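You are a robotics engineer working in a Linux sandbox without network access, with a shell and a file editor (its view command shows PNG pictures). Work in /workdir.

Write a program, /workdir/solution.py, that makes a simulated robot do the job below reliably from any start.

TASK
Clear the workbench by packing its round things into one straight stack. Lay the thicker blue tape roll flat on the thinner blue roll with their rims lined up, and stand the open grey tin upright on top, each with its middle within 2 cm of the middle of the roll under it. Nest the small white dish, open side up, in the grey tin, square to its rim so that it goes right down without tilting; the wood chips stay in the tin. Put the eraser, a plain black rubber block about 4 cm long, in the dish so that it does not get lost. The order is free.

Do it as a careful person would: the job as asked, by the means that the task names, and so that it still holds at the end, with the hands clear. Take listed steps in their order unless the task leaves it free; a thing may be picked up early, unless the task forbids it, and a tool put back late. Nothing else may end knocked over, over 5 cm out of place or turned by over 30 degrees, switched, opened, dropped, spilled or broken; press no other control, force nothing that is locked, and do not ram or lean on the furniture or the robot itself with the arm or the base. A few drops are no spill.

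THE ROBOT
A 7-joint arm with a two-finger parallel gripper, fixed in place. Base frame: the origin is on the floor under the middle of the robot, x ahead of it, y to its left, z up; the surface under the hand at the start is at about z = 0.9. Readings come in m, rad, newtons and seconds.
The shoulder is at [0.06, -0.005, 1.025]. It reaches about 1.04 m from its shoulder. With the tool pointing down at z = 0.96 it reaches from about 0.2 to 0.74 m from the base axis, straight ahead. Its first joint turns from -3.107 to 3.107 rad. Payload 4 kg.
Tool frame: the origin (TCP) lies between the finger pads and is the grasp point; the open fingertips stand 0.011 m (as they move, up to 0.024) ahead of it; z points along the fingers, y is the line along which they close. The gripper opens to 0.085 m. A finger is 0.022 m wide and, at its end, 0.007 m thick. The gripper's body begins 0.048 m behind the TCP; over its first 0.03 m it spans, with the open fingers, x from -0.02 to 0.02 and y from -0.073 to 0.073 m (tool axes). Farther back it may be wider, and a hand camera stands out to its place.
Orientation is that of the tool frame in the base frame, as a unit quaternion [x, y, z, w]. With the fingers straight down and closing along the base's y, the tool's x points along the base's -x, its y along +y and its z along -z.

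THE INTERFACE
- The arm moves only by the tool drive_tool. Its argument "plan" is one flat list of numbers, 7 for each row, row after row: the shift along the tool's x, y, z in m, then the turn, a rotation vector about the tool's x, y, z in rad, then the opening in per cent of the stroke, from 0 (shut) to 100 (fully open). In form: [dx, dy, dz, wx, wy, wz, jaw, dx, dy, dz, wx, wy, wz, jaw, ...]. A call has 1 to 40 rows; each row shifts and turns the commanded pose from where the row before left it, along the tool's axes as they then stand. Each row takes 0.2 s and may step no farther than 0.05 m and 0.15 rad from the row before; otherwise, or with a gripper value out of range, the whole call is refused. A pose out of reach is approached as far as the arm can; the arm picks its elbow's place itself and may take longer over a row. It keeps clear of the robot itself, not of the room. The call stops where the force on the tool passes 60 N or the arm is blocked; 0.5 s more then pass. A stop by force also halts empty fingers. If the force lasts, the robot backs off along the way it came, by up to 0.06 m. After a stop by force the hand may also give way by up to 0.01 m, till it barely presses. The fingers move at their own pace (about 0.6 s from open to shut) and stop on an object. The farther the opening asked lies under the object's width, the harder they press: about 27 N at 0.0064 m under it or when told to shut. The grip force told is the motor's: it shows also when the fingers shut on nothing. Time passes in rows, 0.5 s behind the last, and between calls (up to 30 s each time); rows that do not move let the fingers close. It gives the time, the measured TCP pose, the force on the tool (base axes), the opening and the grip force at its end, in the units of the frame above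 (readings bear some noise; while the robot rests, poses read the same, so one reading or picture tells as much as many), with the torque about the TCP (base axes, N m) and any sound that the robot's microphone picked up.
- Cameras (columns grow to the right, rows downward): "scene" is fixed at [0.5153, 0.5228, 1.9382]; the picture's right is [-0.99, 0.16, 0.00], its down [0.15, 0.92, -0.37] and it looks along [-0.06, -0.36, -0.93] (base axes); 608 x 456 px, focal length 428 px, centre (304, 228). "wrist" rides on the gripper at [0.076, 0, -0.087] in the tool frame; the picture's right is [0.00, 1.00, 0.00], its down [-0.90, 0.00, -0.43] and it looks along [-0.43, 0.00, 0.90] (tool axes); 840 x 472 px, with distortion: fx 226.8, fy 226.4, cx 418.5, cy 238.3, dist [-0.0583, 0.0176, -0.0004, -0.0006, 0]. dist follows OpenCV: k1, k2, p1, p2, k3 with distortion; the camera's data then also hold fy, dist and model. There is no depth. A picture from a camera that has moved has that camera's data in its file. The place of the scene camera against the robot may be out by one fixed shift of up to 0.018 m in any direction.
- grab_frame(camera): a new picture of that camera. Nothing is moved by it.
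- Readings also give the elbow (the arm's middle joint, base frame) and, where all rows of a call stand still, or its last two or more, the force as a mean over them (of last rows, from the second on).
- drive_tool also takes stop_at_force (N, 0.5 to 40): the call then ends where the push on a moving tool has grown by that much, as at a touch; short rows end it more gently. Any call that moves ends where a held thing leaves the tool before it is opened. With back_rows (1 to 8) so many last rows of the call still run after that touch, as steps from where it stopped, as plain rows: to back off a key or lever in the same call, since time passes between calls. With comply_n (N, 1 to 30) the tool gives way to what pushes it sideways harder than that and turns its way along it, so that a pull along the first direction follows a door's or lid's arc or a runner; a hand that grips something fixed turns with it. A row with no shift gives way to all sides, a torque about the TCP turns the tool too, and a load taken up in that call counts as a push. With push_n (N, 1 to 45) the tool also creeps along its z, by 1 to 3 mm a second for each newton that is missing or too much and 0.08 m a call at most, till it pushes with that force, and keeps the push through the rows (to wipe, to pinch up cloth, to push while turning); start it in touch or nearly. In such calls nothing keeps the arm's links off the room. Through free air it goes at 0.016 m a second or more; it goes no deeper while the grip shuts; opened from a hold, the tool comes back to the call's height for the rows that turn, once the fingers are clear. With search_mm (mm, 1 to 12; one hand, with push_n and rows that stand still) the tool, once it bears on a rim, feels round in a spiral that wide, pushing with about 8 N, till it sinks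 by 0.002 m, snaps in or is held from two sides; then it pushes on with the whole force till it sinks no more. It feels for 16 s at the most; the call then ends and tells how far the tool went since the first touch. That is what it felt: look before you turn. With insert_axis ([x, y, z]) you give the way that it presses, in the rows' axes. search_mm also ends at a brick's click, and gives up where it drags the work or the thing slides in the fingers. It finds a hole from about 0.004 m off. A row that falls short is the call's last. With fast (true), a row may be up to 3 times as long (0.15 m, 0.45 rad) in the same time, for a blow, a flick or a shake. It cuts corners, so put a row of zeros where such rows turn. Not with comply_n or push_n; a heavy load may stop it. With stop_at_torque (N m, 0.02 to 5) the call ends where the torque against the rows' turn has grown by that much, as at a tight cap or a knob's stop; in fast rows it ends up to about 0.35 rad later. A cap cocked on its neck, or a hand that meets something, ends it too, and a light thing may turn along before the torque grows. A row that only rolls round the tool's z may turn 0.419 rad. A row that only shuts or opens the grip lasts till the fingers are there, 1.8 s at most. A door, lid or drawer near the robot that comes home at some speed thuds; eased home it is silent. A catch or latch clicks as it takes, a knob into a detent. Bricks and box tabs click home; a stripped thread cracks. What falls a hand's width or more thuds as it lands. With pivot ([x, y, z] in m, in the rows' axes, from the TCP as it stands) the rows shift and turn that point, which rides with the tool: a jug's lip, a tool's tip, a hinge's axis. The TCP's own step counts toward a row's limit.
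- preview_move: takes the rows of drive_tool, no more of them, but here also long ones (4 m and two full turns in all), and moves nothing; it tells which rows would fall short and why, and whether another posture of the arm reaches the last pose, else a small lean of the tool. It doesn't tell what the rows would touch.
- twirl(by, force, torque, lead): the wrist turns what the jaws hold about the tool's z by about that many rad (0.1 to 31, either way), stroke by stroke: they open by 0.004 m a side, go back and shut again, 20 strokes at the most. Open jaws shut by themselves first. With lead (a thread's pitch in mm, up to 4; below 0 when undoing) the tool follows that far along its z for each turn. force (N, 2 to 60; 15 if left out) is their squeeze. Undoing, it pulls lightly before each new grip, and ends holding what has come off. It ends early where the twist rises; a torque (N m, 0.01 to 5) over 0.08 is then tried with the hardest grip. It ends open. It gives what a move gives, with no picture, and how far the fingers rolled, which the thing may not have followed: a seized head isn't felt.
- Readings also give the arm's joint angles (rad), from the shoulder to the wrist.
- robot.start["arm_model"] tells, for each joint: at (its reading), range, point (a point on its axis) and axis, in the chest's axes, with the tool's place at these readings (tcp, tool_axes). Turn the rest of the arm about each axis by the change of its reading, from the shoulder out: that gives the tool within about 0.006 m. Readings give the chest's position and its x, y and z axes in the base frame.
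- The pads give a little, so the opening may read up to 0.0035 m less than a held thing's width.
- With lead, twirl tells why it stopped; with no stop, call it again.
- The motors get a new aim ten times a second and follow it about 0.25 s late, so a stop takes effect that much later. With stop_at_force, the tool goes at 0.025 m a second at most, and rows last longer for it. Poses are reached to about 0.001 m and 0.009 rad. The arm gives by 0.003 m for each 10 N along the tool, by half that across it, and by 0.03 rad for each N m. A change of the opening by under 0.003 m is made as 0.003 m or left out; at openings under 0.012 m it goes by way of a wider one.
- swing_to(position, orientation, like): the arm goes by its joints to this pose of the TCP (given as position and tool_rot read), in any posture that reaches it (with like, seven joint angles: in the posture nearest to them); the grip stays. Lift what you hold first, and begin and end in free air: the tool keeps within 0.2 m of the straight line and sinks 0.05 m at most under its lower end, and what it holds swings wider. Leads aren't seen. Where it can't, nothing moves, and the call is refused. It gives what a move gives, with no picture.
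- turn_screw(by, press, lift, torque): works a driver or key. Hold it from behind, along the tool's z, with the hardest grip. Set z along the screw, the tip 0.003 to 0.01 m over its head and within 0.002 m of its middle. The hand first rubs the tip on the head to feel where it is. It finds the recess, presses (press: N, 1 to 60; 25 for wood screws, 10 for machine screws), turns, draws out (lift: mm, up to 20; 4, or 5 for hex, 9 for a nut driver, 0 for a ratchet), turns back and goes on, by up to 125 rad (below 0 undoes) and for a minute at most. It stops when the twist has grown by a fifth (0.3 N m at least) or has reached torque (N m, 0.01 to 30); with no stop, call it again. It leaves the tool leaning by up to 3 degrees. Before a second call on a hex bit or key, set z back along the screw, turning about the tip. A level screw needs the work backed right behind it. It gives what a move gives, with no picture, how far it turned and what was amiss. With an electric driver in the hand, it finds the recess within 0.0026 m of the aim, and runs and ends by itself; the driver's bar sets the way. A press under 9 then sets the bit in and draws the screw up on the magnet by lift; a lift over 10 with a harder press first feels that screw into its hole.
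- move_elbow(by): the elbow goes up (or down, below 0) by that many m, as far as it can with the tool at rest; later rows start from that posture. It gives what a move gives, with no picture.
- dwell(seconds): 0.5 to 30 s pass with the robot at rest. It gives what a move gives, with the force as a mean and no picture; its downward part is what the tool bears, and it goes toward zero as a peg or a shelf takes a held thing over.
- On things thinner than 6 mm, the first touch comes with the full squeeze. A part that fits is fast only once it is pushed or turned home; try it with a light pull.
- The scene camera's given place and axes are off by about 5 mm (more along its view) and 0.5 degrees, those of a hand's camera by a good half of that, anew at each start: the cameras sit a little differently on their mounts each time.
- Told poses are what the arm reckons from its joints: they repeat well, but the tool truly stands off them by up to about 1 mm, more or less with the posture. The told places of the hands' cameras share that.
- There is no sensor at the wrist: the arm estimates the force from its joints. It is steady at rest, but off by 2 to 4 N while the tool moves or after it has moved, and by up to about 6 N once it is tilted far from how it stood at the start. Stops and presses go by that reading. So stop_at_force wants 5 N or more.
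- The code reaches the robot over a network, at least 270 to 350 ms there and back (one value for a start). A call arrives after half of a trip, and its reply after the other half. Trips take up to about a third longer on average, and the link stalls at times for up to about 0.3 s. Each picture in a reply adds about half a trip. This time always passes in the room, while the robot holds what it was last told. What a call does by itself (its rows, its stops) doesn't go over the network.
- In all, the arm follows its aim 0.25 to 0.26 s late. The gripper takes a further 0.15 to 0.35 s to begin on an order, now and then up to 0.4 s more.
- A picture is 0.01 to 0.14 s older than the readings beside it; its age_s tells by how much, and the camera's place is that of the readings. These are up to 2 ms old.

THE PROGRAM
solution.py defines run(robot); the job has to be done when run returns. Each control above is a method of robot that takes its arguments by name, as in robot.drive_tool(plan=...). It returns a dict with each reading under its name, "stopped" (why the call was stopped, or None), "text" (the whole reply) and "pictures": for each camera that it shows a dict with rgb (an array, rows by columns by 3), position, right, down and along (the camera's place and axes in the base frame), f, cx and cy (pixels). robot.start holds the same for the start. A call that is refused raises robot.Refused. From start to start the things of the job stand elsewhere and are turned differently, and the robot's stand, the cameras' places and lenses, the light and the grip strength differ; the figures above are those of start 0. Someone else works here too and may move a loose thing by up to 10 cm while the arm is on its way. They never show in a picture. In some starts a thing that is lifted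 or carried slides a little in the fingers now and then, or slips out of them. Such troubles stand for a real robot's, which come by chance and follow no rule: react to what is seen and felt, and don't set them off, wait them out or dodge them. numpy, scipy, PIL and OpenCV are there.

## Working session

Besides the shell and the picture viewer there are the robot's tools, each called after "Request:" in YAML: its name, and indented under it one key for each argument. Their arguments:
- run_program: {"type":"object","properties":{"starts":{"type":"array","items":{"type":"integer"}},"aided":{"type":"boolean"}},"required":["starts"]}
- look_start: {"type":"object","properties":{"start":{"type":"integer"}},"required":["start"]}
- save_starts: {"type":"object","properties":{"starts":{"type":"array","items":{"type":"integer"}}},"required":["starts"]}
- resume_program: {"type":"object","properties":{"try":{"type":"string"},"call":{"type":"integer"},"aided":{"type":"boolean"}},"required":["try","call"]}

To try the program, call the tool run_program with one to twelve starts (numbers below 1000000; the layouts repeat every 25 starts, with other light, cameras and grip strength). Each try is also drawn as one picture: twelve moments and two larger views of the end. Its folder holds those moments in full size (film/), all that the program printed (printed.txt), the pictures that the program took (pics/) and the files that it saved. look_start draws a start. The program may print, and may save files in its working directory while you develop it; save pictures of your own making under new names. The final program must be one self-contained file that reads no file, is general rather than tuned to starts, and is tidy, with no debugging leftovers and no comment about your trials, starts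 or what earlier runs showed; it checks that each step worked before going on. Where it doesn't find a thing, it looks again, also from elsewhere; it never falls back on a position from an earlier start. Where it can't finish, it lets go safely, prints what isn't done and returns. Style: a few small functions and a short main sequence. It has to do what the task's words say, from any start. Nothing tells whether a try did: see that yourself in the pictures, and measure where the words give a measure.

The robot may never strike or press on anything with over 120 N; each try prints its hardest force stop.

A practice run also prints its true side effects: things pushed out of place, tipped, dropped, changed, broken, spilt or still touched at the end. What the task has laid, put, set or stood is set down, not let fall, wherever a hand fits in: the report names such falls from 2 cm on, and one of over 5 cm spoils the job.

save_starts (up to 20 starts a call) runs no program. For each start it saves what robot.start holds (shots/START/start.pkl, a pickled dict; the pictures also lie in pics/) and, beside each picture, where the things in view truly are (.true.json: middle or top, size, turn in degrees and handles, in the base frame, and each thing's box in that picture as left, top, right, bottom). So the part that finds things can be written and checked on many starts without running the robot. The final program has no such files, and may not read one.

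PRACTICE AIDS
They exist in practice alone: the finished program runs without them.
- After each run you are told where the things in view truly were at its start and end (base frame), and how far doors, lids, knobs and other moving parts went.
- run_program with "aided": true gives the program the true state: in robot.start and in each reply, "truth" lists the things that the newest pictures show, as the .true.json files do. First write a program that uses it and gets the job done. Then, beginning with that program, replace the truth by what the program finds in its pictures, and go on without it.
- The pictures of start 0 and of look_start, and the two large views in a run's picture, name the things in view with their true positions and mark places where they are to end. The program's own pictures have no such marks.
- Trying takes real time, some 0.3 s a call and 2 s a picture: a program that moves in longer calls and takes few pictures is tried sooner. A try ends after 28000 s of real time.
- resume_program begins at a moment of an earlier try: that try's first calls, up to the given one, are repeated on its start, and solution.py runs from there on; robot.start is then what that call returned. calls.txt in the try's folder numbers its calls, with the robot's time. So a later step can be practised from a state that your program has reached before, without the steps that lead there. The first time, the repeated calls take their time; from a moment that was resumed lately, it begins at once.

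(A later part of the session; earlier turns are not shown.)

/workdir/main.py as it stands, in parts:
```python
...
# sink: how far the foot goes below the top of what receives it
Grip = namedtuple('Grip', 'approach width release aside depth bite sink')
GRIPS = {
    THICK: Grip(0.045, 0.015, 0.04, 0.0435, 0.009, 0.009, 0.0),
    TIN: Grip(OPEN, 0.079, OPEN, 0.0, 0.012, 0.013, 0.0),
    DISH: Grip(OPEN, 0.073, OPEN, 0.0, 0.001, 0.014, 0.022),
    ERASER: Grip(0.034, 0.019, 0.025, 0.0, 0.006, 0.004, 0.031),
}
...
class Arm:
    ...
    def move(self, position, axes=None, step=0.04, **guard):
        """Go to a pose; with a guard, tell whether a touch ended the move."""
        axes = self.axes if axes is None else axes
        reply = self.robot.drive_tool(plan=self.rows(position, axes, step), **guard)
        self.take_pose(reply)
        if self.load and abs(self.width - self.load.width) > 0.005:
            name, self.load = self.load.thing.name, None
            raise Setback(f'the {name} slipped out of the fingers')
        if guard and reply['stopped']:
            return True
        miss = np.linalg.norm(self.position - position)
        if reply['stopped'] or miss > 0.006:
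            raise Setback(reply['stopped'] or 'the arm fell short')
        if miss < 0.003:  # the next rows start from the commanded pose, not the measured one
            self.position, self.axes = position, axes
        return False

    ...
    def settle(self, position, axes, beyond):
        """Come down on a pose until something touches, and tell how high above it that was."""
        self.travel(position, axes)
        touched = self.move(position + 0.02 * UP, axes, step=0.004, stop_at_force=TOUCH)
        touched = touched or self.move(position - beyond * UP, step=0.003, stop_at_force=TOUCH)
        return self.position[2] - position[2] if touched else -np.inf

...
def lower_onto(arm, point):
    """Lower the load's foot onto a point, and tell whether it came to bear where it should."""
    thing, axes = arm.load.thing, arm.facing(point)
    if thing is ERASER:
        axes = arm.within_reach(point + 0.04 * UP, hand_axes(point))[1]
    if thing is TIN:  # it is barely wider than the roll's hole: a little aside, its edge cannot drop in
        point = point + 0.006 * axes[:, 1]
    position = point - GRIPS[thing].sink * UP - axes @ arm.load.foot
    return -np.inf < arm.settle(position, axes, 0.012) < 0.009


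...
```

```bash
cd /workdir; cat > brief.sh <<'E'
for d in "$@"; do echo "== $d"; grep -E "SAY|MOVED|RESULT|INHAND|SETTLE .* [a-z]|heard|blocked|short" $d/log.txt | grep -v "SAY Done" | sed 's/  */ /g; s/\[ /[/g; s/ \]/]/g' | cut -c1-${W:-170}; done
E
bash brief.sh runs/014*; grep -B6 -A3 "fell short" runs/014_start12/log.txt | cut -c1-200
```

```text
== runs/014_start12
 64.9 SETTLE 8.4 thick roll
 64.9 INHAND slide [1.4 1.1 -1.5] thick roll [0.822, 0.267, 0.955] t7
 67.1 MOVED thick roll [0.822, 0.267, 0.955] [0.822, 0.267, 0.949] tilt 0 tcp before 0.054 after 0.053
117.7 SETTLE -0.1 eraser
117.7 INHAND slide [0.8 0.2 -0.9] eraser [0.704, 0.169, 0.911] t3
150.8 SETTLE 2.1 dish
150.8 INHAND slide [-1.6 -1.5 -1.6] dish [0.736, -0.028, 0.957] t3
152.1 MOVED dish [0.736, -0.028, 0.957] [0.736, -0.03, 0.942] tilt 3 tcp before 0.021 after 0.021
152.1 MOVED eraser [0.736, -0.028, 0.949] [0.735, -0.03, 0.933] tilt 3 tcp before 0.029 after 0.028
163.3 SAY Setback: the arm fell short
194.9 SETTLE -1.6 tin
194.9 INHAND slide [0.1 -0.1 1.2] tin [0.824, 0.262, 1.003] t0
199.8 RESULT thick roll [0. 4. 37.] t0 tin [2. -5. 54.] t0 dish [0. 0. 11.] t2 eraser [-1. 0. -8.] t2
== runs/014_start3
 62.7 SETTLE 2.5 thick roll
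 62.7 INHAND slide [-1.1 1. -1.3] thick roll [0.585, 0.185, 0.949] t0
152.4 SETTLE -2.8 eraser
152.4 INHAND slide [-0.8 0.6 1.8] eraser [0.495, -0.001, 0.911] t2
185.4 SETTLE 1.8 dish
185.4 INHAND slide [-1.3 -0.4 -0.3] dish [0.733, -0.031, 0.958] t0
186.6 MOVED dish [0.733, -0.031, 0.958] [0.733, -0.027, 0.946] tilt 2 tcp before 0.019 after 0.019
186.6 MOVED eraser [0.731, -0.03, 0.95] [0.732, -0.026, 0.937] tilt 2 tcp before 0.027 after 0.027
222.0 SETTLE -0.1 tin
222.0 INHAND slide [0.4 1. -0.6] tin [0.588, 0.18, 1.003] t0
226.7 RESULT thick roll [1. 1. 37.] t0 tin [3. -5. 54.] t0 dish [0. -1. 16.] t2 eraser [-1. 0. -9.] t2
== runs/014_start6
 61.3 SETTLE 2.2 thick roll
 61.3 INHAND slide [-0.2 -0.6 -0.8] thick roll [0.759, 0.341, 0.949] t0
119.6 SETTLE -2.5 eraser
119.6 INHAND slide [-2.2 -1. 0.5] eraser [0.566, 0.05, 0.91] t1
152.9 SETTLE 0.8 dish
152.9 INHAND slide [0. 0. -0.3] dish [0.711, -0.156, 0.957] t0
154.3 MOVED dish [0.711, -0.156, 0.957] [0.71, -0.156, 0.945] tilt 0 tcp before 0.019 after 0.019
154.3 MOVED eraser [0.709, -0.157, 0.949] [0.709, -0.156, 0.937] tilt 0 tcp before 0.027 after 0.027
181.9 SAY Setback: the tin slipped out of the fingers
217.9 SETTLE 4.4 tin
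217.9 INHAND slide [-1.9 -1. -2.] tin [0.759, 0.336, 1.006] t6
219.1 MOVED dish [0.758, 0.336, 1.021] [0.763, 0.338, 1.018] tilt 0 tcp before 0.006 after 0.005
222.3 RESULT thick roll [1. 0. 37.] t0 tin [4. -2. 54.] t0 dish [0. 0. 15.] t0 eraser [-2. 0. -8.] t0
== runs/014_start9
 59.0 SETTLE 3.0 thick roll
 59.0 INHAND slide [0.3 -0.1 -2.1] thick roll [0.678, 0.304, 0.95] t1
130.4 SETTLE -1.0 eraser
130.4 INHAND slide [-3. -1.3 -0.] eraser [0.546, 0.149, 0.911] t4
163.5 SETTLE 2.7 dish
163.5 INHAND slide [0.5 -0.8 0.8] dish [0.794, 0.128, 0.96] t1
164.9 MOVED dish [0.794, 0.128, 0.96] [0.792, 0.129, 0.945] tilt 1 tcp before 0.018 after 0.018
164.9 MOVED eraser [0.793, 0.128, 0.952] [0.791, 0.13, 0.937] tilt 1 tcp before 0.026 after 0.026
201.3 SETTLE -2.0 tin
201.3 INHAND slide [-1.6 -0.9 0.] tin [0.679, 0.299, 1.003] t0
206.0 RESULT thick roll [1. 1. 37.] t0 tin [1. -5. 54.] t0 dish [0. 0. 15.] t1 eraser [-1. 0. -8.] t1
154.9   mv 82   [ 0.737  -0.0268  1.039 ] F [-2.4, 0.0, -2.2] w 0.066 j [ 0.1  0.9  0.4  0.6 -0.3  1.6  0.1]  
156.0   mv 83   [ 0.7335 -0.0281  1.0391] F [-1.1, 0.1, -3.1] w 0.066 j [ 0.1  0.9  0.4  0.6 -0.3  1.6  0.1]  
159.0   mv 84 G [ 0.733  -0.0284  0.9969] F [-0.4, 0.0, -1.6] w 0.066 j [ 0.1  0.8  0.4  0.8 -0.3  1.4  0.1]  
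161.7   mv 85 G [ 0.7331 -0.028   0.9788] F [-1.4, 0.5, 4.0] w 0.0667 j [ 0.1  0.8  0.4  0.8 -0.3  1.4  0.1]  
161.7 SETTLE -inf -
163.3   mv 86   [ 0.7333 -0.0284  1.0334] F [-1.9, 0.8, -3.6] w 0.066 j [ 0.1  0.8  0.4  0.6 -0.3  1.5  0.1]  
163.3 SAY Setback: the arm fell short
164.3   mv 87   [ 0.7333 -0.0284  1.0408] F [-1.3, 0.4, -3.7] w 0.066 j [ 0.1  0.9  0.4  0.6 -0.3  1.6  0.1]  
167.2 swing [ 0.2  0.1  0.4  1.1 -0.1  2.   0.1] None
169.8   mv 89   [ 0.661  -0.026   1.0383] F [-0.7, 1.0, -1.5] w 0.066 j [ 0.1  0.8  0.3  0.8 -0.2  1.6  0.1]  
```

```bash
cd /workdir; grep -H FOUND runs/014*/log.txt | awk '$NF>3' | sed 's/  */ /g; s/\[ /[/g; s/runs\///; s/\/log.txt//' | cut -c1-150; grep -A8 "PICK tin" runs/014_start6/log.txt | head -12| cut -c1-200
```

```text
014_start12: 18.3 FOUND thick roll [0.4816 0.4419 1.0012] err [1.6 0.9 6.2] calls 7
014_start3: 17.4 FOUND thick roll [0.4433 0.4053 0.9977] err [-1.7 0.3 2.7] calls 7
014_start3: 85.0 FOUND tin [0.7319 -0.0315 0.96 ] err [-0.1 0.5 -0. ] chips 0.26 dark 0.00 calls 13
014_start3:104.2 FOUND dish [0.4964 -0.0011 0.937 ] err [0.4 -0.1 0.5] chips 0.00 dark 0.00 calls 11
014_start3:117.1 FOUND eraser [0.2671 0.6281 0.924 ] err [-0.9 1.1 4. ] yaw err -0.3 calls 7
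014_start6: 18.5 FOUND thick roll [0.5151 0.4079 0.9925] err [-0.9 2.9 -2.5] calls 9
014_start6: 75.2 FOUND tin [0.7109 -0.1558 0.96 ] err [-0.1 1.2 -0. ] chips 0.23 dark 0.00 calls 7
014_start6: 87.3 FOUND eraser [0.3372 0.6278 0.912 ] err [-0.8 0.8 -8. ] yaw err 0.5 calls 5
014_start9: 16.2 FOUND thick roll [0.479 0.4432 0.9956] err [-1. 2.2 0.6] calls 7
014_start9: 81.5 FOUND tin [0.7937 0.1281 0.96 ] err [-0.3 1.1 -0. ] chips 0.26 dark 0.00 calls 13
014_start9: 97.8 FOUND eraser [0.3013 0.664 0.924 ] err [-1.7 1. 4. ] yaw err 0.0 calls 7
168.7 PICK tin
171.0   mv 99   [ 0.7096 -0.1545  1.0392] F [1.0, 2.1, 0.4] w 0.0853 j [ 0.1  0.6  0.6  1.2 -0.5  1.   0.3]  
175.3   mv 100 G [ 0.71   -0.1548  0.9672] F [1.3, 2.0, -0.1] w 0.0853 j [ 0.1  0.7  0.6  1.4 -0.5  0.8  0.4]  
177.5   mv 101 G [ 0.7101 -0.1547  0.9475] F [0.7, 2.3, 0.2] w 0.0853 j [ 0.1  0.7  0.5  1.4 -0.6  0.7  0.4]  
177.5 SETTLE -inf -
178.9   mv 102   [ 0.7101 -0.1545  0.9479] F [1.0, 2.4, 0.3] w 0.0792 j [ 0.1  0.7  0.5  1.4 -0.6  0.7  0.4]  
180.3   mv 103   [ 0.7098 -0.1544  0.9718] F [0.9, 1.6, -0.9] w 0.0792 j [ 0.1  0.6  0.6  1.4 -0.5  0.8  0.4]  
180.3 PICKED tool tilt 26 w 0.0792 tin [0.711, -0.156, 0.954] t0
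181.9   mv 104   [ 0.7095 -0.1536  1.0371] F [3.0, 2.1, 0.4] w 0.0664 j [ 0.1  0.6  0.6  1.2 -0.5  1.   0.3] stopped in row 4: the held thing left the tool; the commanded pose is now the measured one 
--
195.2 PICK tin
197.4   mv 112   [ 0.7089 -0.1466  1.0393] F [2.2, 0.7, -0.2] w 0.0853 j [-0.1  0.6  0.1  1.2 -0.1  0.9  0.1]  
```

View /workdir/runs/014_start6/film.png

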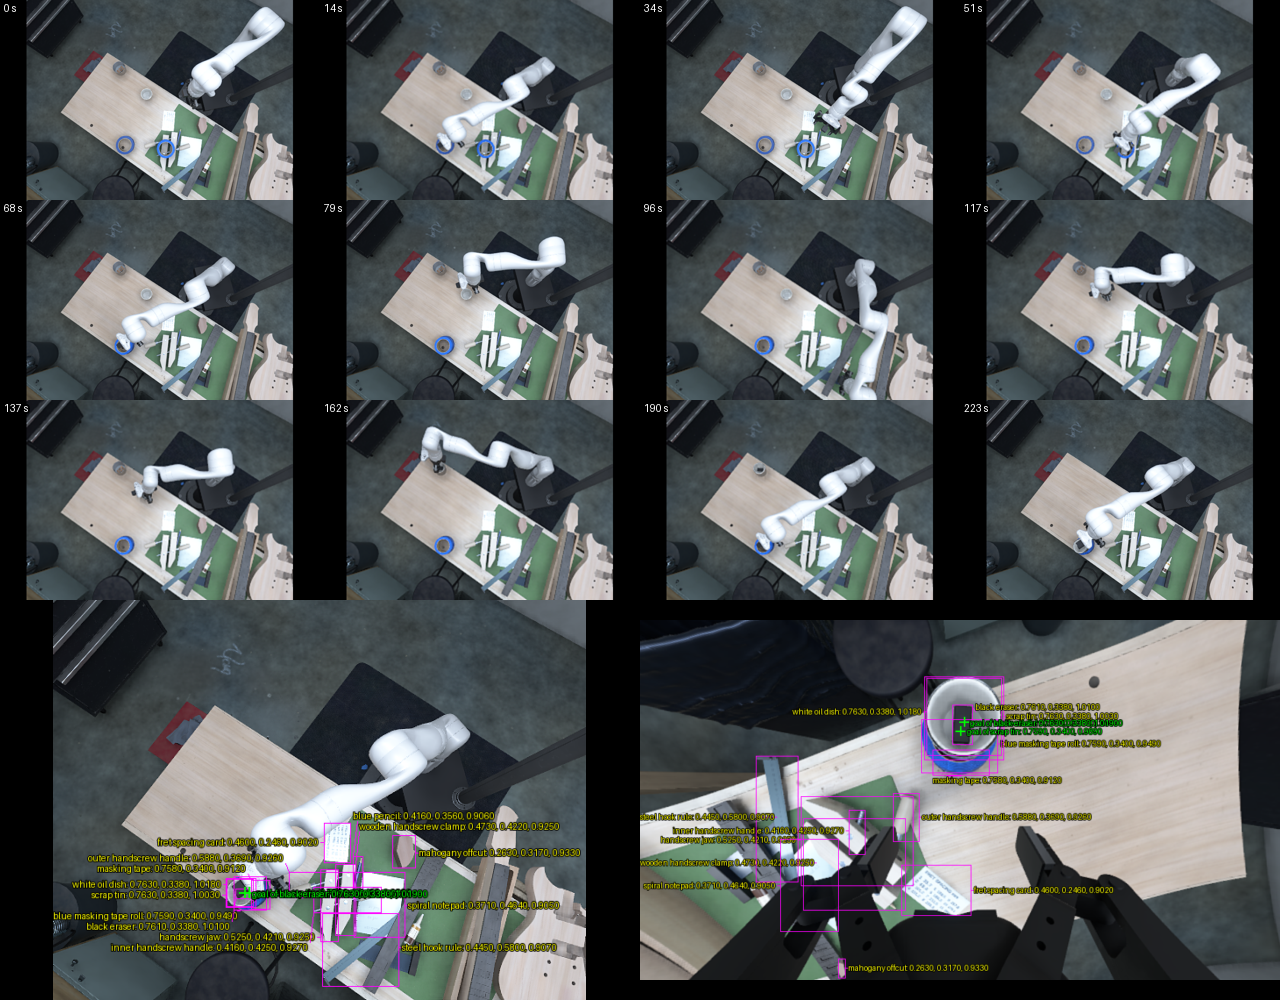

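```bash
cd /workdir; python3 - <<'E'
s=open('main.py').read()
def rep(a,b):
    global s
    assert s.count(a)==1,(s.count(a),a)
    s=s.replace(a,b)
rep("miss > 0.006","miss > 0.012")
rep('''Grip = namedtuple('Grip', 'approach width release aside depth bite sink')''','''# leeway: how much too early it may touch there, for having shifted in the fingers
Grip = namedtuple('Grip', 'approach width release aside depth bite sink leeway')''')
rep("0.009, 0.009, 0.0)","0.009, 0.009, 0.0, 0.018)")
rep("0.012, 0.013, 0.0)","0.012, 0.013, 0.0, 0.009)")
rep("0.014, 0.022)","0.014, 0.022, 0.009)")
rep("0.004, 0.031)","0.004, 0.031, 0.015)")
rep("arm.settle(position, axes, 0.012) < 0.009","arm.settle(position, axes, 0.012) < GRIPS[thing].leeway")
open('main.py','w').write(s)
E
cat main.py debug.py > solution.py; python3 -c "import solution"
cat > brief.sh <<'E'
for d in "$@"; do echo "== $d"; grep -E "SAY|MOVED|RESULT|INHAND|heard|blocked|short" $d/log.txt | grep -v "SAY Done" | grep -vE "MOVED (dish|eraser).* after 0.0[0-3]|INHAND slide \[ *-?[0-3]\.[0-9]* +-?[0-3]\.[0-9]* +-?[0-3]\.[0-9]* *\].* t[0-4]$" | sed 's/  */ /g; s/\[ /[/g; s/ \]/]/g' | cut -c1-${W:-170}; done
E
```

```text
(no output)
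```

Request:
run_program:
  starts: [10,13,16,17,19,20,21,22,23,25,26,27]
  aided: true

```text
start 10: the program ran to its end; ended at 239 s after 132 calls; force stops 0; side effects: none; picture: runs/015_start10/film.png
truly, at the start (base frame, m): blue masking tape roll middle [0.445, 0.405, 0.971], turned -45.0 degrees; masking tape middle [0.648, 0.205, 0.912], turned 134.0 degrees; scrap tin middle [0.718, 0.083, 0.93], turned 180.0 degrees; white oil dish middle [0.496, 0.038, 0.918], turned 32.0 degrees; black eraser middle [0.268, 0.627, 0.914], turned -39.0 degrees; mahogany offcut middle [0.193, 0.317, 0.933], turned -90.0 degrees; fret spacing card middle [0.389, 0.246, 0.902], turned -107.0 degrees; blue pencil middle [0.346, 0.356, 0.906], turned -117.0 degrees; inner handscrew handle middle [0.345, 0.425, 0.927], turned to -0.0 degrees (shut 0.0, open 360.0); wooden handscrew clamp middle [0.402, 0.422, 0.925], turned -108.0 degrees; handscrew jaw middle [0.455, 0.421, 0.925], turned to -0.0 degrees (shut -12.0, open 38.0); spiral notepad middle [0.301, 0.464, 0.905], turned -111.0 degrees; outer handscrew handle middle [0.518, 0.369, 0.926], turned to -0.0 degrees (shut 0.0, open 360.0); loose ebony fretboard middle [0.233, 0.518, 0.912], turned -132.0 degrees; green bench mat middle [0.212, 0.519, 0.901], turned -45.0 degrees
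truly, at the end (base frame, m): blue masking tape roll middle [0.648, 0.206, 0.949], turned -67.0 degrees; masking tape middle [0.648, 0.205, 0.912], turned 134.0 degrees; scrap tin middle [0.65, 0.201, 1.003], turned -168.0 degrees; white oil dish middle [0.651, 0.2, 1.015], turned 38.0 degrees; black eraser middle [0.65, 0.199, 1.007], turned -173.0 degrees; outer handscrew handle middle [0.518, 0.369, 0.926], turned to -0.0 degrees (shut 0.0, open 360.0); fret spacing card middle [0.389, 0.246, 0.902], turned -107.0 degrees; handscrew jaw middle [0.455, 0.421, 0.925], turned to -0.0 degrees (shut -12.0, open 38.0); wooden handscrew clamp middle [0.402, 0.422, 0.925], turned -108.0 degrees; blue pencil middle [0.346, 0.356, 0.906], turned -117.0 degrees; inner handscrew handle middle [0.345, 0.425, 0.927], turned to -0.0 degrees (shut 0.0, open 360.0); mahogany offcut middle [0.193, 0.317, 0.933], turned -90.0 degrees; spiral notepad middle [0.301, 0.464, 0.905], turned -111.0 degrees
truly, parts that move: inner handscrew handle turns from 0 (shut) to 360 (open) degrees: -0 at the start, -0 to -0 on the way, -0 at the end; handscrew jaw turns from -12 (shut) to 38 (open) degrees: -0 at the start, -0 to -0 on the way, -0 at the end; outer handscrew handle turns from 0 (shut) to 360 (open) degrees: -0 at the start, -0 to -0 on the way, -0 at the end; blue bar clamp jaw slides from 0 (shut) to 420 (open) mm: 0 at the start, 0 to 0 on the way, 0 at the end
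Setback: the dish slipped out of the fingers
Done.

start 13: the program ran to its end; ended at 216 s after 119 calls; force stops 0; side effects: none; picture: runs/015_start13/film.png
truly, at the start (base frame, m): blue masking tape roll middle [0.516, 0.405, 0.971], turned -45.0 degrees; masking tape middle [0.827, 0.179, 0.912], turned 92.0 degrees; scrap tin middle [0.798, 0.014, 0.93], turned -134.0 degrees; white oil dish middle [0.56, 0.064, 0.918], turned -27.0 degrees; black eraser middle [0.338, 0.627, 0.914], turned -39.0 degrees; mahogany offcut middle [0.263, 0.317, 0.933], turned -90.0 degrees; blue pencil middle [0.416, 0.356, 0.906], turned -117.0 degrees; fret spacing card middle [0.46, 0.246, 0.902], turned -107.0 degrees; inner handscrew handle middle [0.416, 0.425, 0.927], turned to -0.0 degrees (shut 0.0, open 360.0); wooden handscrew clamp middle [0.473, 0.422, 0.925], turned -108.0 degrees; spiral notepad middle [0.371, 0.464, 0.905], turned -111.0 degrees; handscrew jaw middle [0.525, 0.421, 0.925], turned to -0.0 degrees (shut -12.0, open 38.0); outer handscrew handle middle [0.588, 0.369, 0.926], turned to -0.0 degrees (shut 0.0, open 360.0); loose ebony fretboard middle [0.303, 0.518, 0.912], turned -132.0 degrees; green bench mat middle [0.282, 0.519, 0.901], turned -45.0 degrees; small glue bottle middle [0.281, 0.555, 0.911], turned -133.0 degrees
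truly, at the end (base frame, m): blue masking tape roll middle [0.827, 0.178, 0.949], turned -67.0 degrees; masking tape middle [0.827, 0.178, 0.912], turned 92.0 degrees; scrap tin middle [0.829, 0.171, 1.003], turned -121.0 degrees; white oil dish middle [0.829, 0.171, 1.015], turned -18.0 degrees; black eraser middle [0.829, 0.17, 1.007], turned -163.0 degrees; outer handscrew handle middle [0.588, 0.369, 0.926], turned to -0.0 degrees (shut 0.0, open 360.0); fret spacing card middle [0.46, 0.246, 0.902], turned -107.0 degrees; handscrew jaw middle [0.525, 0.421, 0.925], turned to -0.0 degrees (shut -12.0, open 38.0); wooden handscrew clamp middle [0.473, 0.422, 0.925], turned -108.0 degrees; blue pencil middle [0.416, 0.356, 0.906], turned -117.0 degrees
truly, parts that move: inner handscrew handle turns from 0 (shut) to 360 (open) degrees: -0 at the start, -0 to -0 on the way, 0 at the end; handscrew jaw turns from -12 (shut) to 38 (open) degrees: -0 at the start, -0 to -0 on the way, -0 at the end; outer handscrew handle turns from 0 (shut) to 360 (open) degrees: -0 at the start, -0 to -0 on the way, -0 at the end; blue bar clamp pad slides from 0 (shut) to 25 (open) mm: -0 at the start, -0 to -0 on the way, -0 at the end; blue bar clamp jaw slides from 0 (shut) to 420 (open) mm: 0 at the start, 0 to 0 on the way, 0 at the end; blue bar clamp handle turns from 0 (shut) to 360 (open) degrees: -0 at the start, -0 to -0 on the way, -0 at the end
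Done.

start 16: the program ran to its end; ended at 217 s after 115 calls; force stops 0; side effects: none; picture: runs/015_start16/film.png
truly, at the start (base frame, m): blue masking tape roll middle [0.48, 0.37, 0.971], turned -45.0 degrees; masking tape middle [0.73, 0.262, 0.912], turned -58.0 degrees; scrap tin middle [0.749, 0.011, 0.93], turned 78.0 degrees; white oil dish middle [0.651, 0.1, 0.918], turned 156.0 degrees; black eraser middle [0.303, 0.592, 0.914], turned -39.0 degrees; mahogany offcut middle [0.228, 0.281, 0.933], turned -90.0 degrees; inner handscrew handle middle [0.38, 0.39, 0.927], turned to -0.0 degrees (shut 0.0, open 360.0); blue pencil middle [0.381, 0.32, 0.906], turned -117.0 degrees; loose ebony fretboard middle [0.268, 0.483, 0.912], turned -132.0 degrees; spiral notepad middle [0.336, 0.428, 0.905], turned -111.0 degrees; green bench mat middle [0.247, 0.483, 0.901], turned -45.0 degrees; wooden handscrew clamp middle [0.438, 0.387, 0.925], turned -108.0 degrees; fret spacing card middle [0.425, 0.21, 0.902], turned -107.0 degrees; small glue bottle middle [0.246, 0.52, 0.911], turned -133.0 degrees; guitar neck middle [0.041, 0.516, 0.976], turned 63.0 degrees; handscrew jaw middle [0.49, 0.386, 0.925], turned to -0.0 degrees (shut -12.0, open 38.0)
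truly, at the end (base frame, m): blue masking tape roll middle [0.731, 0.263, 0.949], turned -61.0 degrees; masking tape middle [0.73, 0.262, 0.912], turned -58.0 degrees; scrap tin middle [0.732, 0.258, 1.003], turned 100.0 degrees; white oil dish middle [0.733, 0.257, 1.015], turned 177.0 degrees; black eraser middle [0.733, 0.258, 1.006], turned -149.0 degrees; outer handscrew handle middle [0.553, 0.333, 0.926], turned to -0.0 degrees (shut 0.0, open 360.0); handscrew jaw middle [0.49, 0.386, 0.925], turned to -0.0 degrees (shut -12.0, open 38.0); fret spacing card middle [0.425, 0.21, 0.902], turned -107.0 degrees; wooden handscrew clamp middle [0.438, 0.387, 0.925], turned -108.0 degrees; blue pencil middle [0.381, 0.32, 0.906], turned -117.0 degrees; inner handscrew handle middle [0.38, 0.39, 0.927], turned to 0.0 degrees (shut 0.0, open 360.0); spiral notepad middle [0.336, 0.428, 0.905], turned -111.0 degrees; steel hook rule middle [0.41, 0.545, 0.907], turned -155.0 degrees
truly, parts that move: inner handscrew handle turns from 0 (shut) to 360 (open) degrees: -0 at the start, -0 to -0 on the way, 0 at the end; handscrew jaw turns from -12 (shut) to 38 (open) degrees: -0 at the start, -0 to -0 on the way, -0 at the end; outer handscrew handle turns from 0 (shut) to 360 (open) degrees: -0 at the start, -0 to -0 on the way, -0 at the end; vice jaw slides from 0 (shut) to 130 (open) mm: 14 at the start, 14 to 14 on the way, 14 at the end
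solution.py:641: RuntimeWarning: invalid value encountered in arccos
  _log('PICK',th.name); _pick(a,th,s,d); _log('PICKED tool tilt %.0f'%np.degrees(np.arccos(-a.axes[2,2])),'w',a.width,_state(th.name))
Done.

start 17: the program ran to its end; ended at 204 s after 107 calls; force stops 0; side effects: none; picture: runs/015_start17/film.png
truly, at the start (base frame, m): blue masking tape roll middle [0.48, 0.441, 0.971], turned -45.0 degrees; masking tape middle [0.79, 0.283, 0.912], turned 149.0 degrees; scrap tin middle [0.79, -0.046, 0.93], turned 123.0 degrees; white oil dish middle [0.657, 0.212, 0.918], turned -52.0 degrees; black eraser middle [0.303, 0.663, 0.914], turned -39.0 degrees; fret spacing card middle [0.425, 0.281, 0.902], turned -107.0 degrees; mahogany offcut middle [0.228, 0.352, 0.933], turned -90.0 degrees; blue pencil middle [0.381, 0.391, 0.906], turned -117.0 degrees; inner handscrew handle middle [0.38, 0.461, 0.927], turned to -0.0 degrees (shut 0.0, open 360.0); wooden handscrew clamp middle [0.438, 0.458, 0.925], turned -108.0 degrees; outer handscrew handle middle [0.553, 0.404, 0.926], turned to -0.0 degrees (shut 0.0, open 360.0); handscrew jaw middle [0.49, 0.456, 0.925], turned to -0.0 degrees (shut -12.0, open 38.0); spiral notepad middle [0.336, 0.499, 0.905], turned -111.0 degrees
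truly, at the end (base frame, m): blue masking tape roll middle [0.792, 0.283, 0.949], turned -65.0 degrees; masking tape middle [0.791, 0.283, 0.912], turned 149.0 degrees; scrap tin middle [0.794, 0.278, 1.003], turned 147.0 degrees; white oil dish middle [0.794, 0.28, 1.014], turned -59.0 degrees; black eraser middle [0.794, 0.281, 1.006], turned -168.0 degrees; outer handscrew handle middle [0.553, 0.404, 0.926], turned to 0.0 degrees (shut 0.0, open 360.0); fret spacing card middle [0.425, 0.281, 0.902], turned -107.0 degrees; handscrew jaw middle [0.49, 0.456, 0.925], turned to -0.0 degrees (shut -12.0, open 38.0); wooden handscrew clamp middle [0.438, 0.458, 0.925], turned -108.0 degrees; blue pencil middle [0.381, 0.391, 0.906], turned -117.0 degrees; inner handscrew handle middle [0.38, 0.461, 0.927], turned to 0.0 degrees (shut 0.0, open 360.0)
truly, parts that move: inner handscrew handle turns from 0 (shut) to 360 (open) degrees: -0 at the start, -0 to -0 on the way, 0 at the end; outer handscrew handle turns from 0 (shut) to 360 (open) degrees: -0 at the start, -0 to -0 on the way, 0 at the end; handscrew jaw turns from -12 (shut) to 38 (open) degrees: -0 at the start, -0 to -0 on the way, -0 at the end
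Done.

start 19: the program ran to its end; ended at 196 s after 109 calls; force stops 0; side effects: none; picture: runs/015_start19/film.png
truly, at the start (base frame, m): blue masking tape roll middle [0.48, 0.37, 0.971], turned -45.0 degrees; masking tape middle [0.682, 0.298, 0.912], turned -45.0 degrees; scrap tin middle [0.747, -0.009, 0.93], turned 165.0 degrees; white oil dish middle [0.528, 0.032, 0.918], turned 82.0 degrees; black eraser middle [0.303, 0.592, 0.914], turned -39.0 degrees; mahogany offcut middle [0.228, 0.281, 0.933], turned -90.0 degrees; inner handscrew handle middle [0.38, 0.39, 0.927], turned to -0.0 degrees (shut 0.0, open 360.0); loose ebony fretboard middle [0.268, 0.483, 0.912], turned -132.0 degrees; spiral notepad middle [0.336, 0.428, 0.905], turned -111.0 degrees; blue pencil middle [0.381, 0.32, 0.906], turned -117.0 degrees; green bench mat middle [0.247, 0.483, 0.901], turned -45.0 degrees; guitar neck middle [0.041, 0.516, 0.976], turned 63.0 degrees; wooden handscrew clamp middle [0.438, 0.387, 0.925], turned -108.0 degrees; small glue bottle middle [0.246, 0.52, 0.911], turned -133.0 degrees; fret spacing card middle [0.425, 0.21, 0.902], turned -107.0 degrees; handscrew jaw middle [0.49, 0.386, 0.925], turned to -0.0 degrees (shut -12.0, open 38.0)
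truly, at the end (base frame, m): blue masking tape roll middle [0.684, 0.299, 0.949], turned -56.0 degrees; masking tape middle [0.682, 0.298, 0.912], turned -45.0 degrees; scrap tin middle [0.686, 0.293, 1.003], turned -168.0 degrees; white oil dish middle [0.686, 0.294, 1.018], turned 106.0 degrees; black eraser middle [0.685, 0.294, 1.01], turned -152.0 degrees; outer handscrew handle middle [0.553, 0.333, 0.926], turned to -0.0 degrees (shut 0.0, open 360.0); handscrew jaw middle [0.49, 0.386, 0.925], turned to -0.0 degrees (shut -12.0, open 38.0); wooden handscrew clamp middle [0.438, 0.387, 0.925], turned -108.0 degrees; fret spacing card middle [0.425, 0.21, 0.902], turned -107.0 degrees; blue pencil middle [0.381, 0.32, 0.906], turned -117.0 degrees; inner handscrew handle middle [0.38, 0.39, 0.927], turned to -0.0 degrees (shut 0.0, open 360.0); spiral notepad middle [0.336, 0.428, 0.905], turned -111.0 degrees; steel hook rule middle [0.41, 0.545, 0.907], turned -155.0 degrees; mahogany offcut middle [0.228, 0.281, 0.933], turned -90.0 degrees
truly, parts that move: inner handscrew handle turns from 0 (shut) to 360 (open) degrees: -0 at the start, -0 to -0 on the way, -0 at the end; handscrew jaw turns from -12 (shut) to 38 (open) degrees: -0 at the start, -0 to -0 on the way, -0 at the end; outer handscrew handle turns from 0 (shut) to 360 (open) degrees: -0 at the start, -0 to -0 on the way, -0 at the end
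Done.

start 20: the program ran to its end; ended at 226 s after 127 calls; force stops 0; side effects: none; picture: runs/015_start20/film.png
truly, at the start (base frame, m): blue masking tape roll middle [0.48, 0.37, 0.971], turned -45.0 degrees; masking tape middle [0.733, 0.008, 0.912], turned 14.0 degrees; scrap tin middle [0.62, -0.115, 0.93], turned -43.0 degrees; white oil dish middle [0.588, 0.14, 0.918], turned -126.0 degrees; black eraser middle [0.303, 0.592, 0.914], turned -39.0 degrees; mahogany offcut middle [0.228, 0.282, 0.933], turned -90.0 degrees; fret spacing card middle [0.425, 0.211, 0.902], turned -107.0 degrees; blue pencil middle [0.381, 0.32, 0.906], turned -117.0 degrees; inner handscrew handle middle [0.38, 0.39, 0.927], turned to -0.0 degrees (shut 0.0, open 360.0); wooden handscrew clamp middle [0.438, 0.387, 0.925], turned -108.0 degrees; handscrew jaw middle [0.49, 0.386, 0.925], turned to -0.0 degrees (shut -12.0, open 38.0); spiral notepad middle [0.336, 0.429, 0.905], turned -111.0 degrees; outer handscrew handle middle [0.553, 0.333, 0.926], turned to -0.0 degrees (shut 0.0, open 360.0); loose ebony fretboard middle [0.268, 0.483, 0.912], turned -132.0 degrees; green bench mat middle [0.247, 0.483, 0.901], turned -45.0 degrees; small glue bottle middle [0.246, 0.52, 0.911], turned -133.0 degrees
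truly, at the end (base frame, m): blue masking tape roll middle [0.739, 0.007, 0.949], turned -81.0 degrees; masking tape middle [0.735, 0.009, 0.912], turned 14.0 degrees; scrap tin middle [0.743, 0.0, 1.003], turned -36.0 degrees; white oil dish middle [0.742, 0.003, 1.019], turned -150.0 degrees; black eraser middle [0.742, 0.002, 1.011], turned 168.0 degrees; fret spacing card middle [0.425, 0.211, 0.902], turned -107.0 degrees; outer handscrew handle middle [0.553, 0.333, 0.926], turned to 0.0 degrees (shut 0.0, open 360.0)
truly, parts that move: inner handscrew handle turns from 0 (shut) to 360 (open) degrees: -0 at the start, -0 to -0 on the way, -0 at the end; handscrew jaw turns from -12 (shut) to 38 (open) degrees: -0 at the start, -0 to -0 on the way, 0 at the end; outer handscrew handle turns from 0 (shut) to 360 (open) degrees: -0 at the start, -0 to -0 on the way, 0 at the end
Setback: the tin slipped out of the fingers
Done.

start 21: the program ran to its end; ended at 208 s after 107 calls; force stops 0; side effects: none; picture: runs/015_start21/film.png
truly, at the start (base frame, m): blue masking tape roll middle [0.516, 0.405, 0.971], turned -45.0 degrees; masking tape middle [0.784, 0.308, 0.912], turned -15.0 degrees; scrap tin middle [0.751, -0.107, 0.93], turned -134.0 degrees; white oil dish middle [0.68, 0.16, 0.918], turned -23.0 degrees; black eraser middle [0.339, 0.627, 0.914], turned -39.0 degrees; fret spacing card middle [0.46, 0.246, 0.902], turned -107.0 degrees
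truly, at the end (base frame, m): blue masking tape roll middle [0.784, 0.307, 0.949], turned -57.0 degrees; masking tape middle [0.784, 0.308, 0.912], turned -15.0 degrees; scrap tin middle [0.785, 0.301, 1.003], turned -102.0 degrees; white oil dish middle [0.786, 0.302, 1.018], turned -16.0 degrees; black eraser middle [0.786, 0.301, 1.01], turned -158.0 degrees; outer handscrew handle middle [0.588, 0.369, 0.926], turned to -0.0 degrees (shut 0.0, open 360.0); handscrew jaw middle [0.525, 0.421, 0.925], turned to -0.0 degrees (shut -12.0, open 38.0); fret spacing card middle [0.46, 0.246, 0.902], turned -107.0 degrees; wooden handscrew clamp middle [0.473, 0.422, 0.925], turned -108.0 degrees; blue pencil middle [0.417, 0.356, 0.906], turned -117.0 degrees; inner handscrew handle middle [0.416, 0.425, 0.927], turned to 0.0 degrees (shut 0.0, open 360.0); spiral notepad middle [0.371, 0.464, 0.905], turned -111.0 degrees; steel hook rule middle [0.445, 0.58, 0.907], turned -155.0 degrees
truly, parts that move: outer handscrew handle turns from 0 (shut) to 360 (open) degrees: -0 at the start, -0 to -0 on the way, -0 at the end; handscrew jaw turns from -12 (shut) to 38 (open) degrees: -0 at the start, -0 to -0 on the way, -0 at the end; inner handscrew handle turns from 0 (shut) to 360 (open) degrees: -0 at the start, -0 to -0 on the way, 0 at the end
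Done.

start 22: the program ran to its end; ended at 208 s after 118 calls; force stops 0; side effects: none; picture: runs/015_start22/film.png
truly, at the start (base frame, m): blue masking tape roll middle [0.516, 0.405, 0.971], turned -45.0 degrees; masking tape middle [0.788, 0.274, 0.912], turned -49.0 degrees; scrap tin middle [0.781, 0.0, 0.93], turned 95.0 degrees; white oil dish middle [0.571, 0.096, 0.918], turned 76.0 degrees; black eraser middle [0.338, 0.627, 0.914], turned -39.0 degrees; mahogany offcut middle [0.263, 0.317, 0.933], turned -90.0 degrees; fret spacing card middle [0.46, 0.246, 0.902], turned -107.0 degrees; blue pencil middle [0.416, 0.356, 0.906], turned -117.0 degrees; inner handscrew handle middle [0.416, 0.425, 0.927], turned to -0.0 degrees (shut 0.0, open 360.0); wooden handscrew clamp middle [0.473, 0.422, 0.925], turned -108.0 degrees; handscrew jaw middle [0.525, 0.421, 0.925], turned to -0.0 degrees (shut -12.0, open 38.0); spiral notepad middle [0.371, 0.464, 0.905], turned -111.0 degrees; outer handscrew handle middle [0.588, 0.369, 0.926], turned to -0.0 degrees (shut 0.0, open 360.0); loose ebony fretboard middle [0.303, 0.518, 0.912], turned -132.0 degrees; green bench mat middle [0.282, 0.519, 0.901], turned -45.0 degrees; small glue bottle middle [0.281, 0.555, 0.911], turned -133.0 degrees
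truly, at the end (base frame, m): blue masking tape roll middle [0.787, 0.273, 0.949], turned -57.0 degrees; masking tape middle [0.788, 0.274, 0.912], turned -49.0 degrees; scrap tin middle [0.788, 0.266, 1.003], turned 121.0 degrees; white oil dish middle [0.788, 0.265, 1.015], turned 95.0 degrees; black eraser middle [0.787, 0.264, 1.006], turned -149.0 degrees; outer handscrew handle middle [0.588, 0.369, 0.926], turned to 0.0 degrees (shut 0.0, open 360.0); handscrew jaw middle [0.525, 0.421, 0.925], turned to -0.0 degrees (shut -12.0, open 38.0); fret spacing card middle [0.46, 0.246, 0.902], turned -107.0 degrees; wooden handscrew clamp middle [0.473, 0.422, 0.925], turned -108.0 degrees; blue pencil middle [0.416, 0.356, 0.906], turned -117.0 degrees; inner handscrew handle middle [0.416, 0.425, 0.927], turned to -0.0 degrees (shut 0.0, open 360.0); spiral notepad middle [0.371, 0.464, 0.905], turned -111.0 degrees
truly, parts that move: inner handscrew handle turns from 0 (shut) to 360 (open) degrees: -0 at the start, -0 to -0 on the way, -0 at the end; handscrew jaw turns from -12 (shut) to 38 (open) degrees: -0 at the start, -0 to -0 on the way, -0 at the end; outer handscrew handle turns from 0 (shut) to 360 (open) degrees: -0 at the start, -0 to -0 on the way, 0 at the end
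Done.

start 23: the program ran to its end; ended at 206 s after 107 calls; force stops 0; side effects: none; picture: runs/015_start23/film.png
truly, at the start (base frame, m): blue masking tape roll middle [0.48, 0.37, 0.971], turned -45.0 degrees; masking tape middle [0.714, 0.116, 0.912], turned 54.0 degrees; scrap tin middle [0.688, -0.159, 0.93], turned 52.0 degrees; white oil dish middle [0.496, 0.031, 0.918], turned -114.0 degrees; black eraser middle [0.303, 0.592, 0.914], turned -39.0 degrees; wood chip middle [0.674, -0.148, 0.908], turned 60.0 degrees; wood chip middle [0.688, -0.159, 0.908], turned 56.0 degrees; wood chip middle [0.702, -0.17, 0.908], turned 52.0 degrees; blue bar clamp pad middle [0.521, -0.11, 0.747], slid to -0.0 (shut 0.0, open 0.025); blue bar clamp handle middle [0.588, -0.177, 0.747], turned to -0.0 degrees (shut 0.0, open 360.0); blue bar clamp jaw middle [0.548, -0.137, 0.734], slid to 0.0 (shut 0.0, open 0.42)
truly, at the end (base frame, m): blue masking tape roll middle [0.716, 0.118, 0.949], turned -72.0 degrees; masking tape middle [0.714, 0.116, 0.912], turned 54.0 degrees; scrap tin middle [0.717, 0.112, 1.003], turned 78.0 degrees; white oil dish middle [0.717, 0.112, 1.015], turned -102.0 degrees; black eraser middle [0.716, 0.111, 1.007], turned -163.0 degrees; outer handscrew handle middle [0.553, 0.333, 0.926], turned to -0.0 degrees (shut 0.0, open 360.0); fret spacing card middle [0.425, 0.211, 0.902], turned -107.0 degrees; handscrew jaw middle [0.49, 0.386, 0.925], turned to -0.0 degrees (shut -12.0, open 38.0); wooden handscrew clamp middle [0.438, 0.387, 0.925], turned -108.0 degrees; blue pencil middle [0.381, 0.32, 0.906], turned -117.0 degrees; inner handscrew handle middle [0.38, 0.39, 0.927], turned to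 0.0 degrees (shut 0.0, open 360.0)
truly, parts that move: blue bar clamp pad slides from 0 (shut) to 25 (open) mm: -0 at the start, -0 to -0 on the way, -0 at the end; blue bar clamp handle turns from 0 (shut) to 360 (open) degrees: -0 at the start, -0 to -0 on the way, -0 at the end; blue bar clamp jaw slides from 0 (shut) to 420 (open) mm: 0 at the start, 0 to 0 on the way, 0 at the end; outer handscrew handle turns from 0 (shut) to 360 (open) degrees: -0 at the start, -0 to -0 on the way, -0 at the end; handscrew jaw turns from -12 (shut) to 38 (open) degrees: -0 at the start, -0 to -0 on the way, -0 at the end; inner handscrew handle turns from 0 (shut) to 360 (open) degrees: -0 at the start, -0 to -0 on the way, 0 at the end
Done.

start 25: the program ran to its end; ended at 215 s after 115 calls; force stops 0; side effects: none; picture: runs/015_start25/film.png
truly, at the start (base frame, m): blue masking tape roll middle [0.48, 0.37, 0.971], turned -45.0 degrees; masking tape middle [0.699, 0.198, 0.912], turned 42.0 degrees; scrap tin middle [0.664, -0.084, 0.93], turned -63.0 degrees; white oil dish middle [0.62, 0.041, 0.918], turned 40.0 degrees; black eraser middle [0.303, 0.592, 0.914], turned -39.0 degrees; fret spacing card middle [0.425, 0.211, 0.902], turned -107.0 degrees; mahogany offcut middle [0.228, 0.282, 0.933], turned -90.0 degrees; blue pencil middle [0.381, 0.32, 0.906], turned -117.0 degrees; wooden handscrew clamp middle [0.438, 0.387, 0.925], turned -108.0 degrees; inner handscrew handle middle [0.38, 0.39, 0.927], turned to -0.0 degrees (shut 0.0, open 360.0); outer handscrew handle middle [0.553, 0.333, 0.926], turned to -0.0 degrees (shut 0.0, open 360.0); wood chip middle [0.648, -0.092, 0.908], turned -63.0 degrees; handscrew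 jaw middle [0.49, 0.386, 0.925], turned to -0.0 degrees (shut -12.0, open 38.0); wood chip middle [0.664, -0.084, 0.908], turned -59.0 degrees
truly, at the end (base frame, m): blue masking tape roll middle [0.699, 0.2, 0.949], turned -64.0 degrees; masking tape middle [0.699, 0.198, 0.912], turned 42.0 degrees; scrap tin middle [0.702, 0.196, 1.003], turned -35.0 degrees; white oil dish middle [0.702, 0.196, 1.019], turned 54.0 degrees; black eraser middle [0.701, 0.198, 1.01], turned -160.0 degrees; outer handscrew handle middle [0.553, 0.333, 0.926], turned to -0.0 degrees (shut 0.0, open 360.0); fret spacing card middle [0.425, 0.211, 0.902], turned -107.0 degrees; handscrew jaw middle [0.49, 0.386, 0.925], turned to -0.0 degrees (shut -12.0, open 38.0); wooden handscrew clamp middle [0.438, 0.387, 0.925], turned -108.0 degrees; blue pencil middle [0.381, 0.32, 0.906], turned -117.0 degrees; inner handscrew handle middle [0.38, 0.39, 0.927], turned to -0.0 degrees (shut 0.0, open 360.0); spiral notepad middle [0.336, 0.429, 0.905], turned -111.0 degrees; mahogany offcut middle [0.228, 0.282, 0.933], turned -90.0 degrees
truly, parts that move: inner handscrew handle turns from 0 (shut) to 360 (open) degrees: -0 at the start, -0 to -0 on the way, -0 at the end; outer handscrew handle turns from 0 (shut) to 360 (open) degrees: -0 at the start, -0 to -0 on the way, -0 at the end; handscrew jaw turns from -12 (shut) to 38 (open) degrees: -0 at the start, -0 to -0 on the way, -0 at the end
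Setback: the dish slipped out of the fingers
Done.

start 26: the program ran to its end; ended at 208 s after 115 calls; force stops 0; side effects: none; picture: runs/015_start26/film.png
truly, at the start (base frame, m): blue masking tape roll middle [0.48, 0.37, 0.971], turned -45.0 degrees; masking tape middle [0.76, 0.091, 0.912], turned 121.0 degrees; scrap tin middle [0.574, -0.048, 0.93], turned 3.0 degrees; white oil dish middle [0.605, 0.205, 0.918], turned 21.0 degrees; black eraser middle [0.303, 0.592, 0.914], turned -39.0 degrees; mahogany offcut middle [0.228, 0.281, 0.933], turned -90.0 degrees; blue pencil middle [0.381, 0.32, 0.906], turned -117.0 degrees; inner handscrew handle middle [0.38, 0.39, 0.927], turned to -0.0 degrees (shut 0.0, open 360.0); fret spacing card middle [0.425, 0.21, 0.902], turned -107.0 degrees; spiral notepad middle [0.336, 0.428, 0.905], turned -111.0 degrees; wooden handscrew clamp middle [0.438, 0.387, 0.925], turned -108.0 degrees; loose ebony fretboard middle [0.268, 0.483, 0.912], turned -132.0 degrees; green bench mat middle [0.247, 0.483, 0.901], turned -45.0 degrees; handscrew jaw middle [0.49, 0.386, 0.925], turned to -0.0 degrees (shut -12.0, open 38.0); small glue bottle middle [0.246, 0.52, 0.911], turned -133.0 degrees; outer handscrew handle middle [0.553, 0.333, 0.926], turned to -0.0 degrees (shut 0.0, open 360.0)
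truly, at the end (base frame, m): blue masking tape roll middle [0.761, 0.093, 0.949], turned -73.0 degrees; masking tape middle [0.76, 0.091, 0.912], turned 121.0 degrees; scrap tin middle [0.764, 0.087, 1.003], turned 16.0 degrees; white oil dish middle [0.764, 0.087, 1.015], turned 16.0 degrees; black eraser middle [0.763, 0.087, 1.006], turned -164.0 degrees; outer handscrew handle middle [0.553, 0.333, 0.926], turned to -0.0 degrees (shut 0.0, open 360.0); fret spacing card middle [0.425, 0.21, 0.902], turned -107.0 degrees; handscrew jaw middle [0.49, 0.386, 0.925], turned to -0.0 degrees (shut -12.0, open 38.0); wooden handscrew clamp middle [0.438, 0.387, 0.925], turned -108.0 degrees; blue pencil middle [0.381, 0.32, 0.906], turned -117.0 degrees
truly, parts that move: inner handscrew handle turns from 0 (shut) to 360 (open) degrees: -0 at the start, -0 to -0 on the way, -0 at the end; handscrew jaw turns from -12 (shut) to 38 (open) degrees: -0 at the start, -0 to -0 on the way, -0 at the end; outer handscrew handle turns from 0 (shut) to 360 (open) degrees: -0 at the start, -0 to -0 on the way, -0 at the end
Done.

start 27: the program ran to its end; ended at 190 s after 107 calls; force stops 0; side effects: none; picture: runs/015_start27/film.png
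truly, at the start (base frame, m): blue masking tape roll middle [0.48, 0.37, 0.971], turned -45.0 degrees; masking tape middle [0.718, 0.227, 0.912], turned -136.0 degrees; scrap tin middle [0.574, -0.102, 0.93], turned 104.0 degrees; white oil dish middle [0.527, 0.05, 0.918], turned 23.0 degrees; black eraser middle [0.303, 0.592, 0.914], turned -39.0 degrees; fret spacing card middle [0.425, 0.211, 0.902], turned -107.0 degrees; mahogany offcut middle [0.228, 0.282, 0.933], turned -90.0 degrees; blue pencil middle [0.381, 0.32, 0.906], turned -117.0 degrees; wood chip middle [0.557, -0.106, 0.908], turned 112.0 degrees; wood chip middle [0.574, -0.102, 0.908], turned 108.0 degrees; wood chip middle [0.592, -0.097, 0.908], turned 104.0 degrees; wooden handscrew clamp middle [0.438, 0.387, 0.925], turned -108.0 degrees; inner handscrew handle middle [0.38, 0.39, 0.927], turned to -0.0 degrees (shut 0.0, open 360.0); outer handscrew handle middle [0.553, 0.333, 0.926], turned to -0.0 degrees (shut 0.0, open 360.0); handscrew jaw middle [0.49, 0.386, 0.925], turned to -0.0 degrees (shut -12.0, open 38.0); spiral notepad middle [0.336, 0.429, 0.905], turned -111.0 degrees
truly, at the end (base frame, m): blue masking tape roll middle [0.714, 0.227, 0.949], turned -55.0 degrees; masking tape middle [0.718, 0.228, 0.912], turned -136.0 degrees; scrap tin middle [0.716, 0.221, 1.003], turned 133.0 degrees; white oil dish middle [0.716, 0.22, 1.015], turned 30.0 degrees; black eraser middle [0.714, 0.22, 1.006], turned -166.0 degrees; outer handscrew handle middle [0.553, 0.333, 0.926], turned to 0.0 degrees (shut 0.0, open 360.0); fret spacing card middle [0.425, 0.211, 0.902], turned -107.0 degrees; handscrew jaw middle [0.49, 0.386, 0.925], turned to -0.0 degrees (shut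 -12.0, open 38.0); wooden handscrew clamp middle [0.438, 0.387, 0.925], turned -108.0 degrees; blue pencil middle [0.381, 0.32, 0.906], turned -117.0 degrees; inner handscrew handle middle [0.38, 0.39, 0.927], turned to -0.0 degrees (shut 0.0, open 360.0); spiral notepad middle [0.336, 0.429, 0.905], turned -111.0 degrees
truly, parts that move: inner handscrew handle turns from 0 (shut) to 360 (open) degrees: -0 at the start, -0 to -0 on the way, -0 at the end; outer handscrew handle turns from 0 (shut) to 360 (open) degrees: -0 at the start, -0 to -0 on the way, 0 at the end; handscrew jaw turns from -12 (shut) to 38 (open) degrees: -0 at the start, -0 to -0 on the way, -0 at the end
Done.
```

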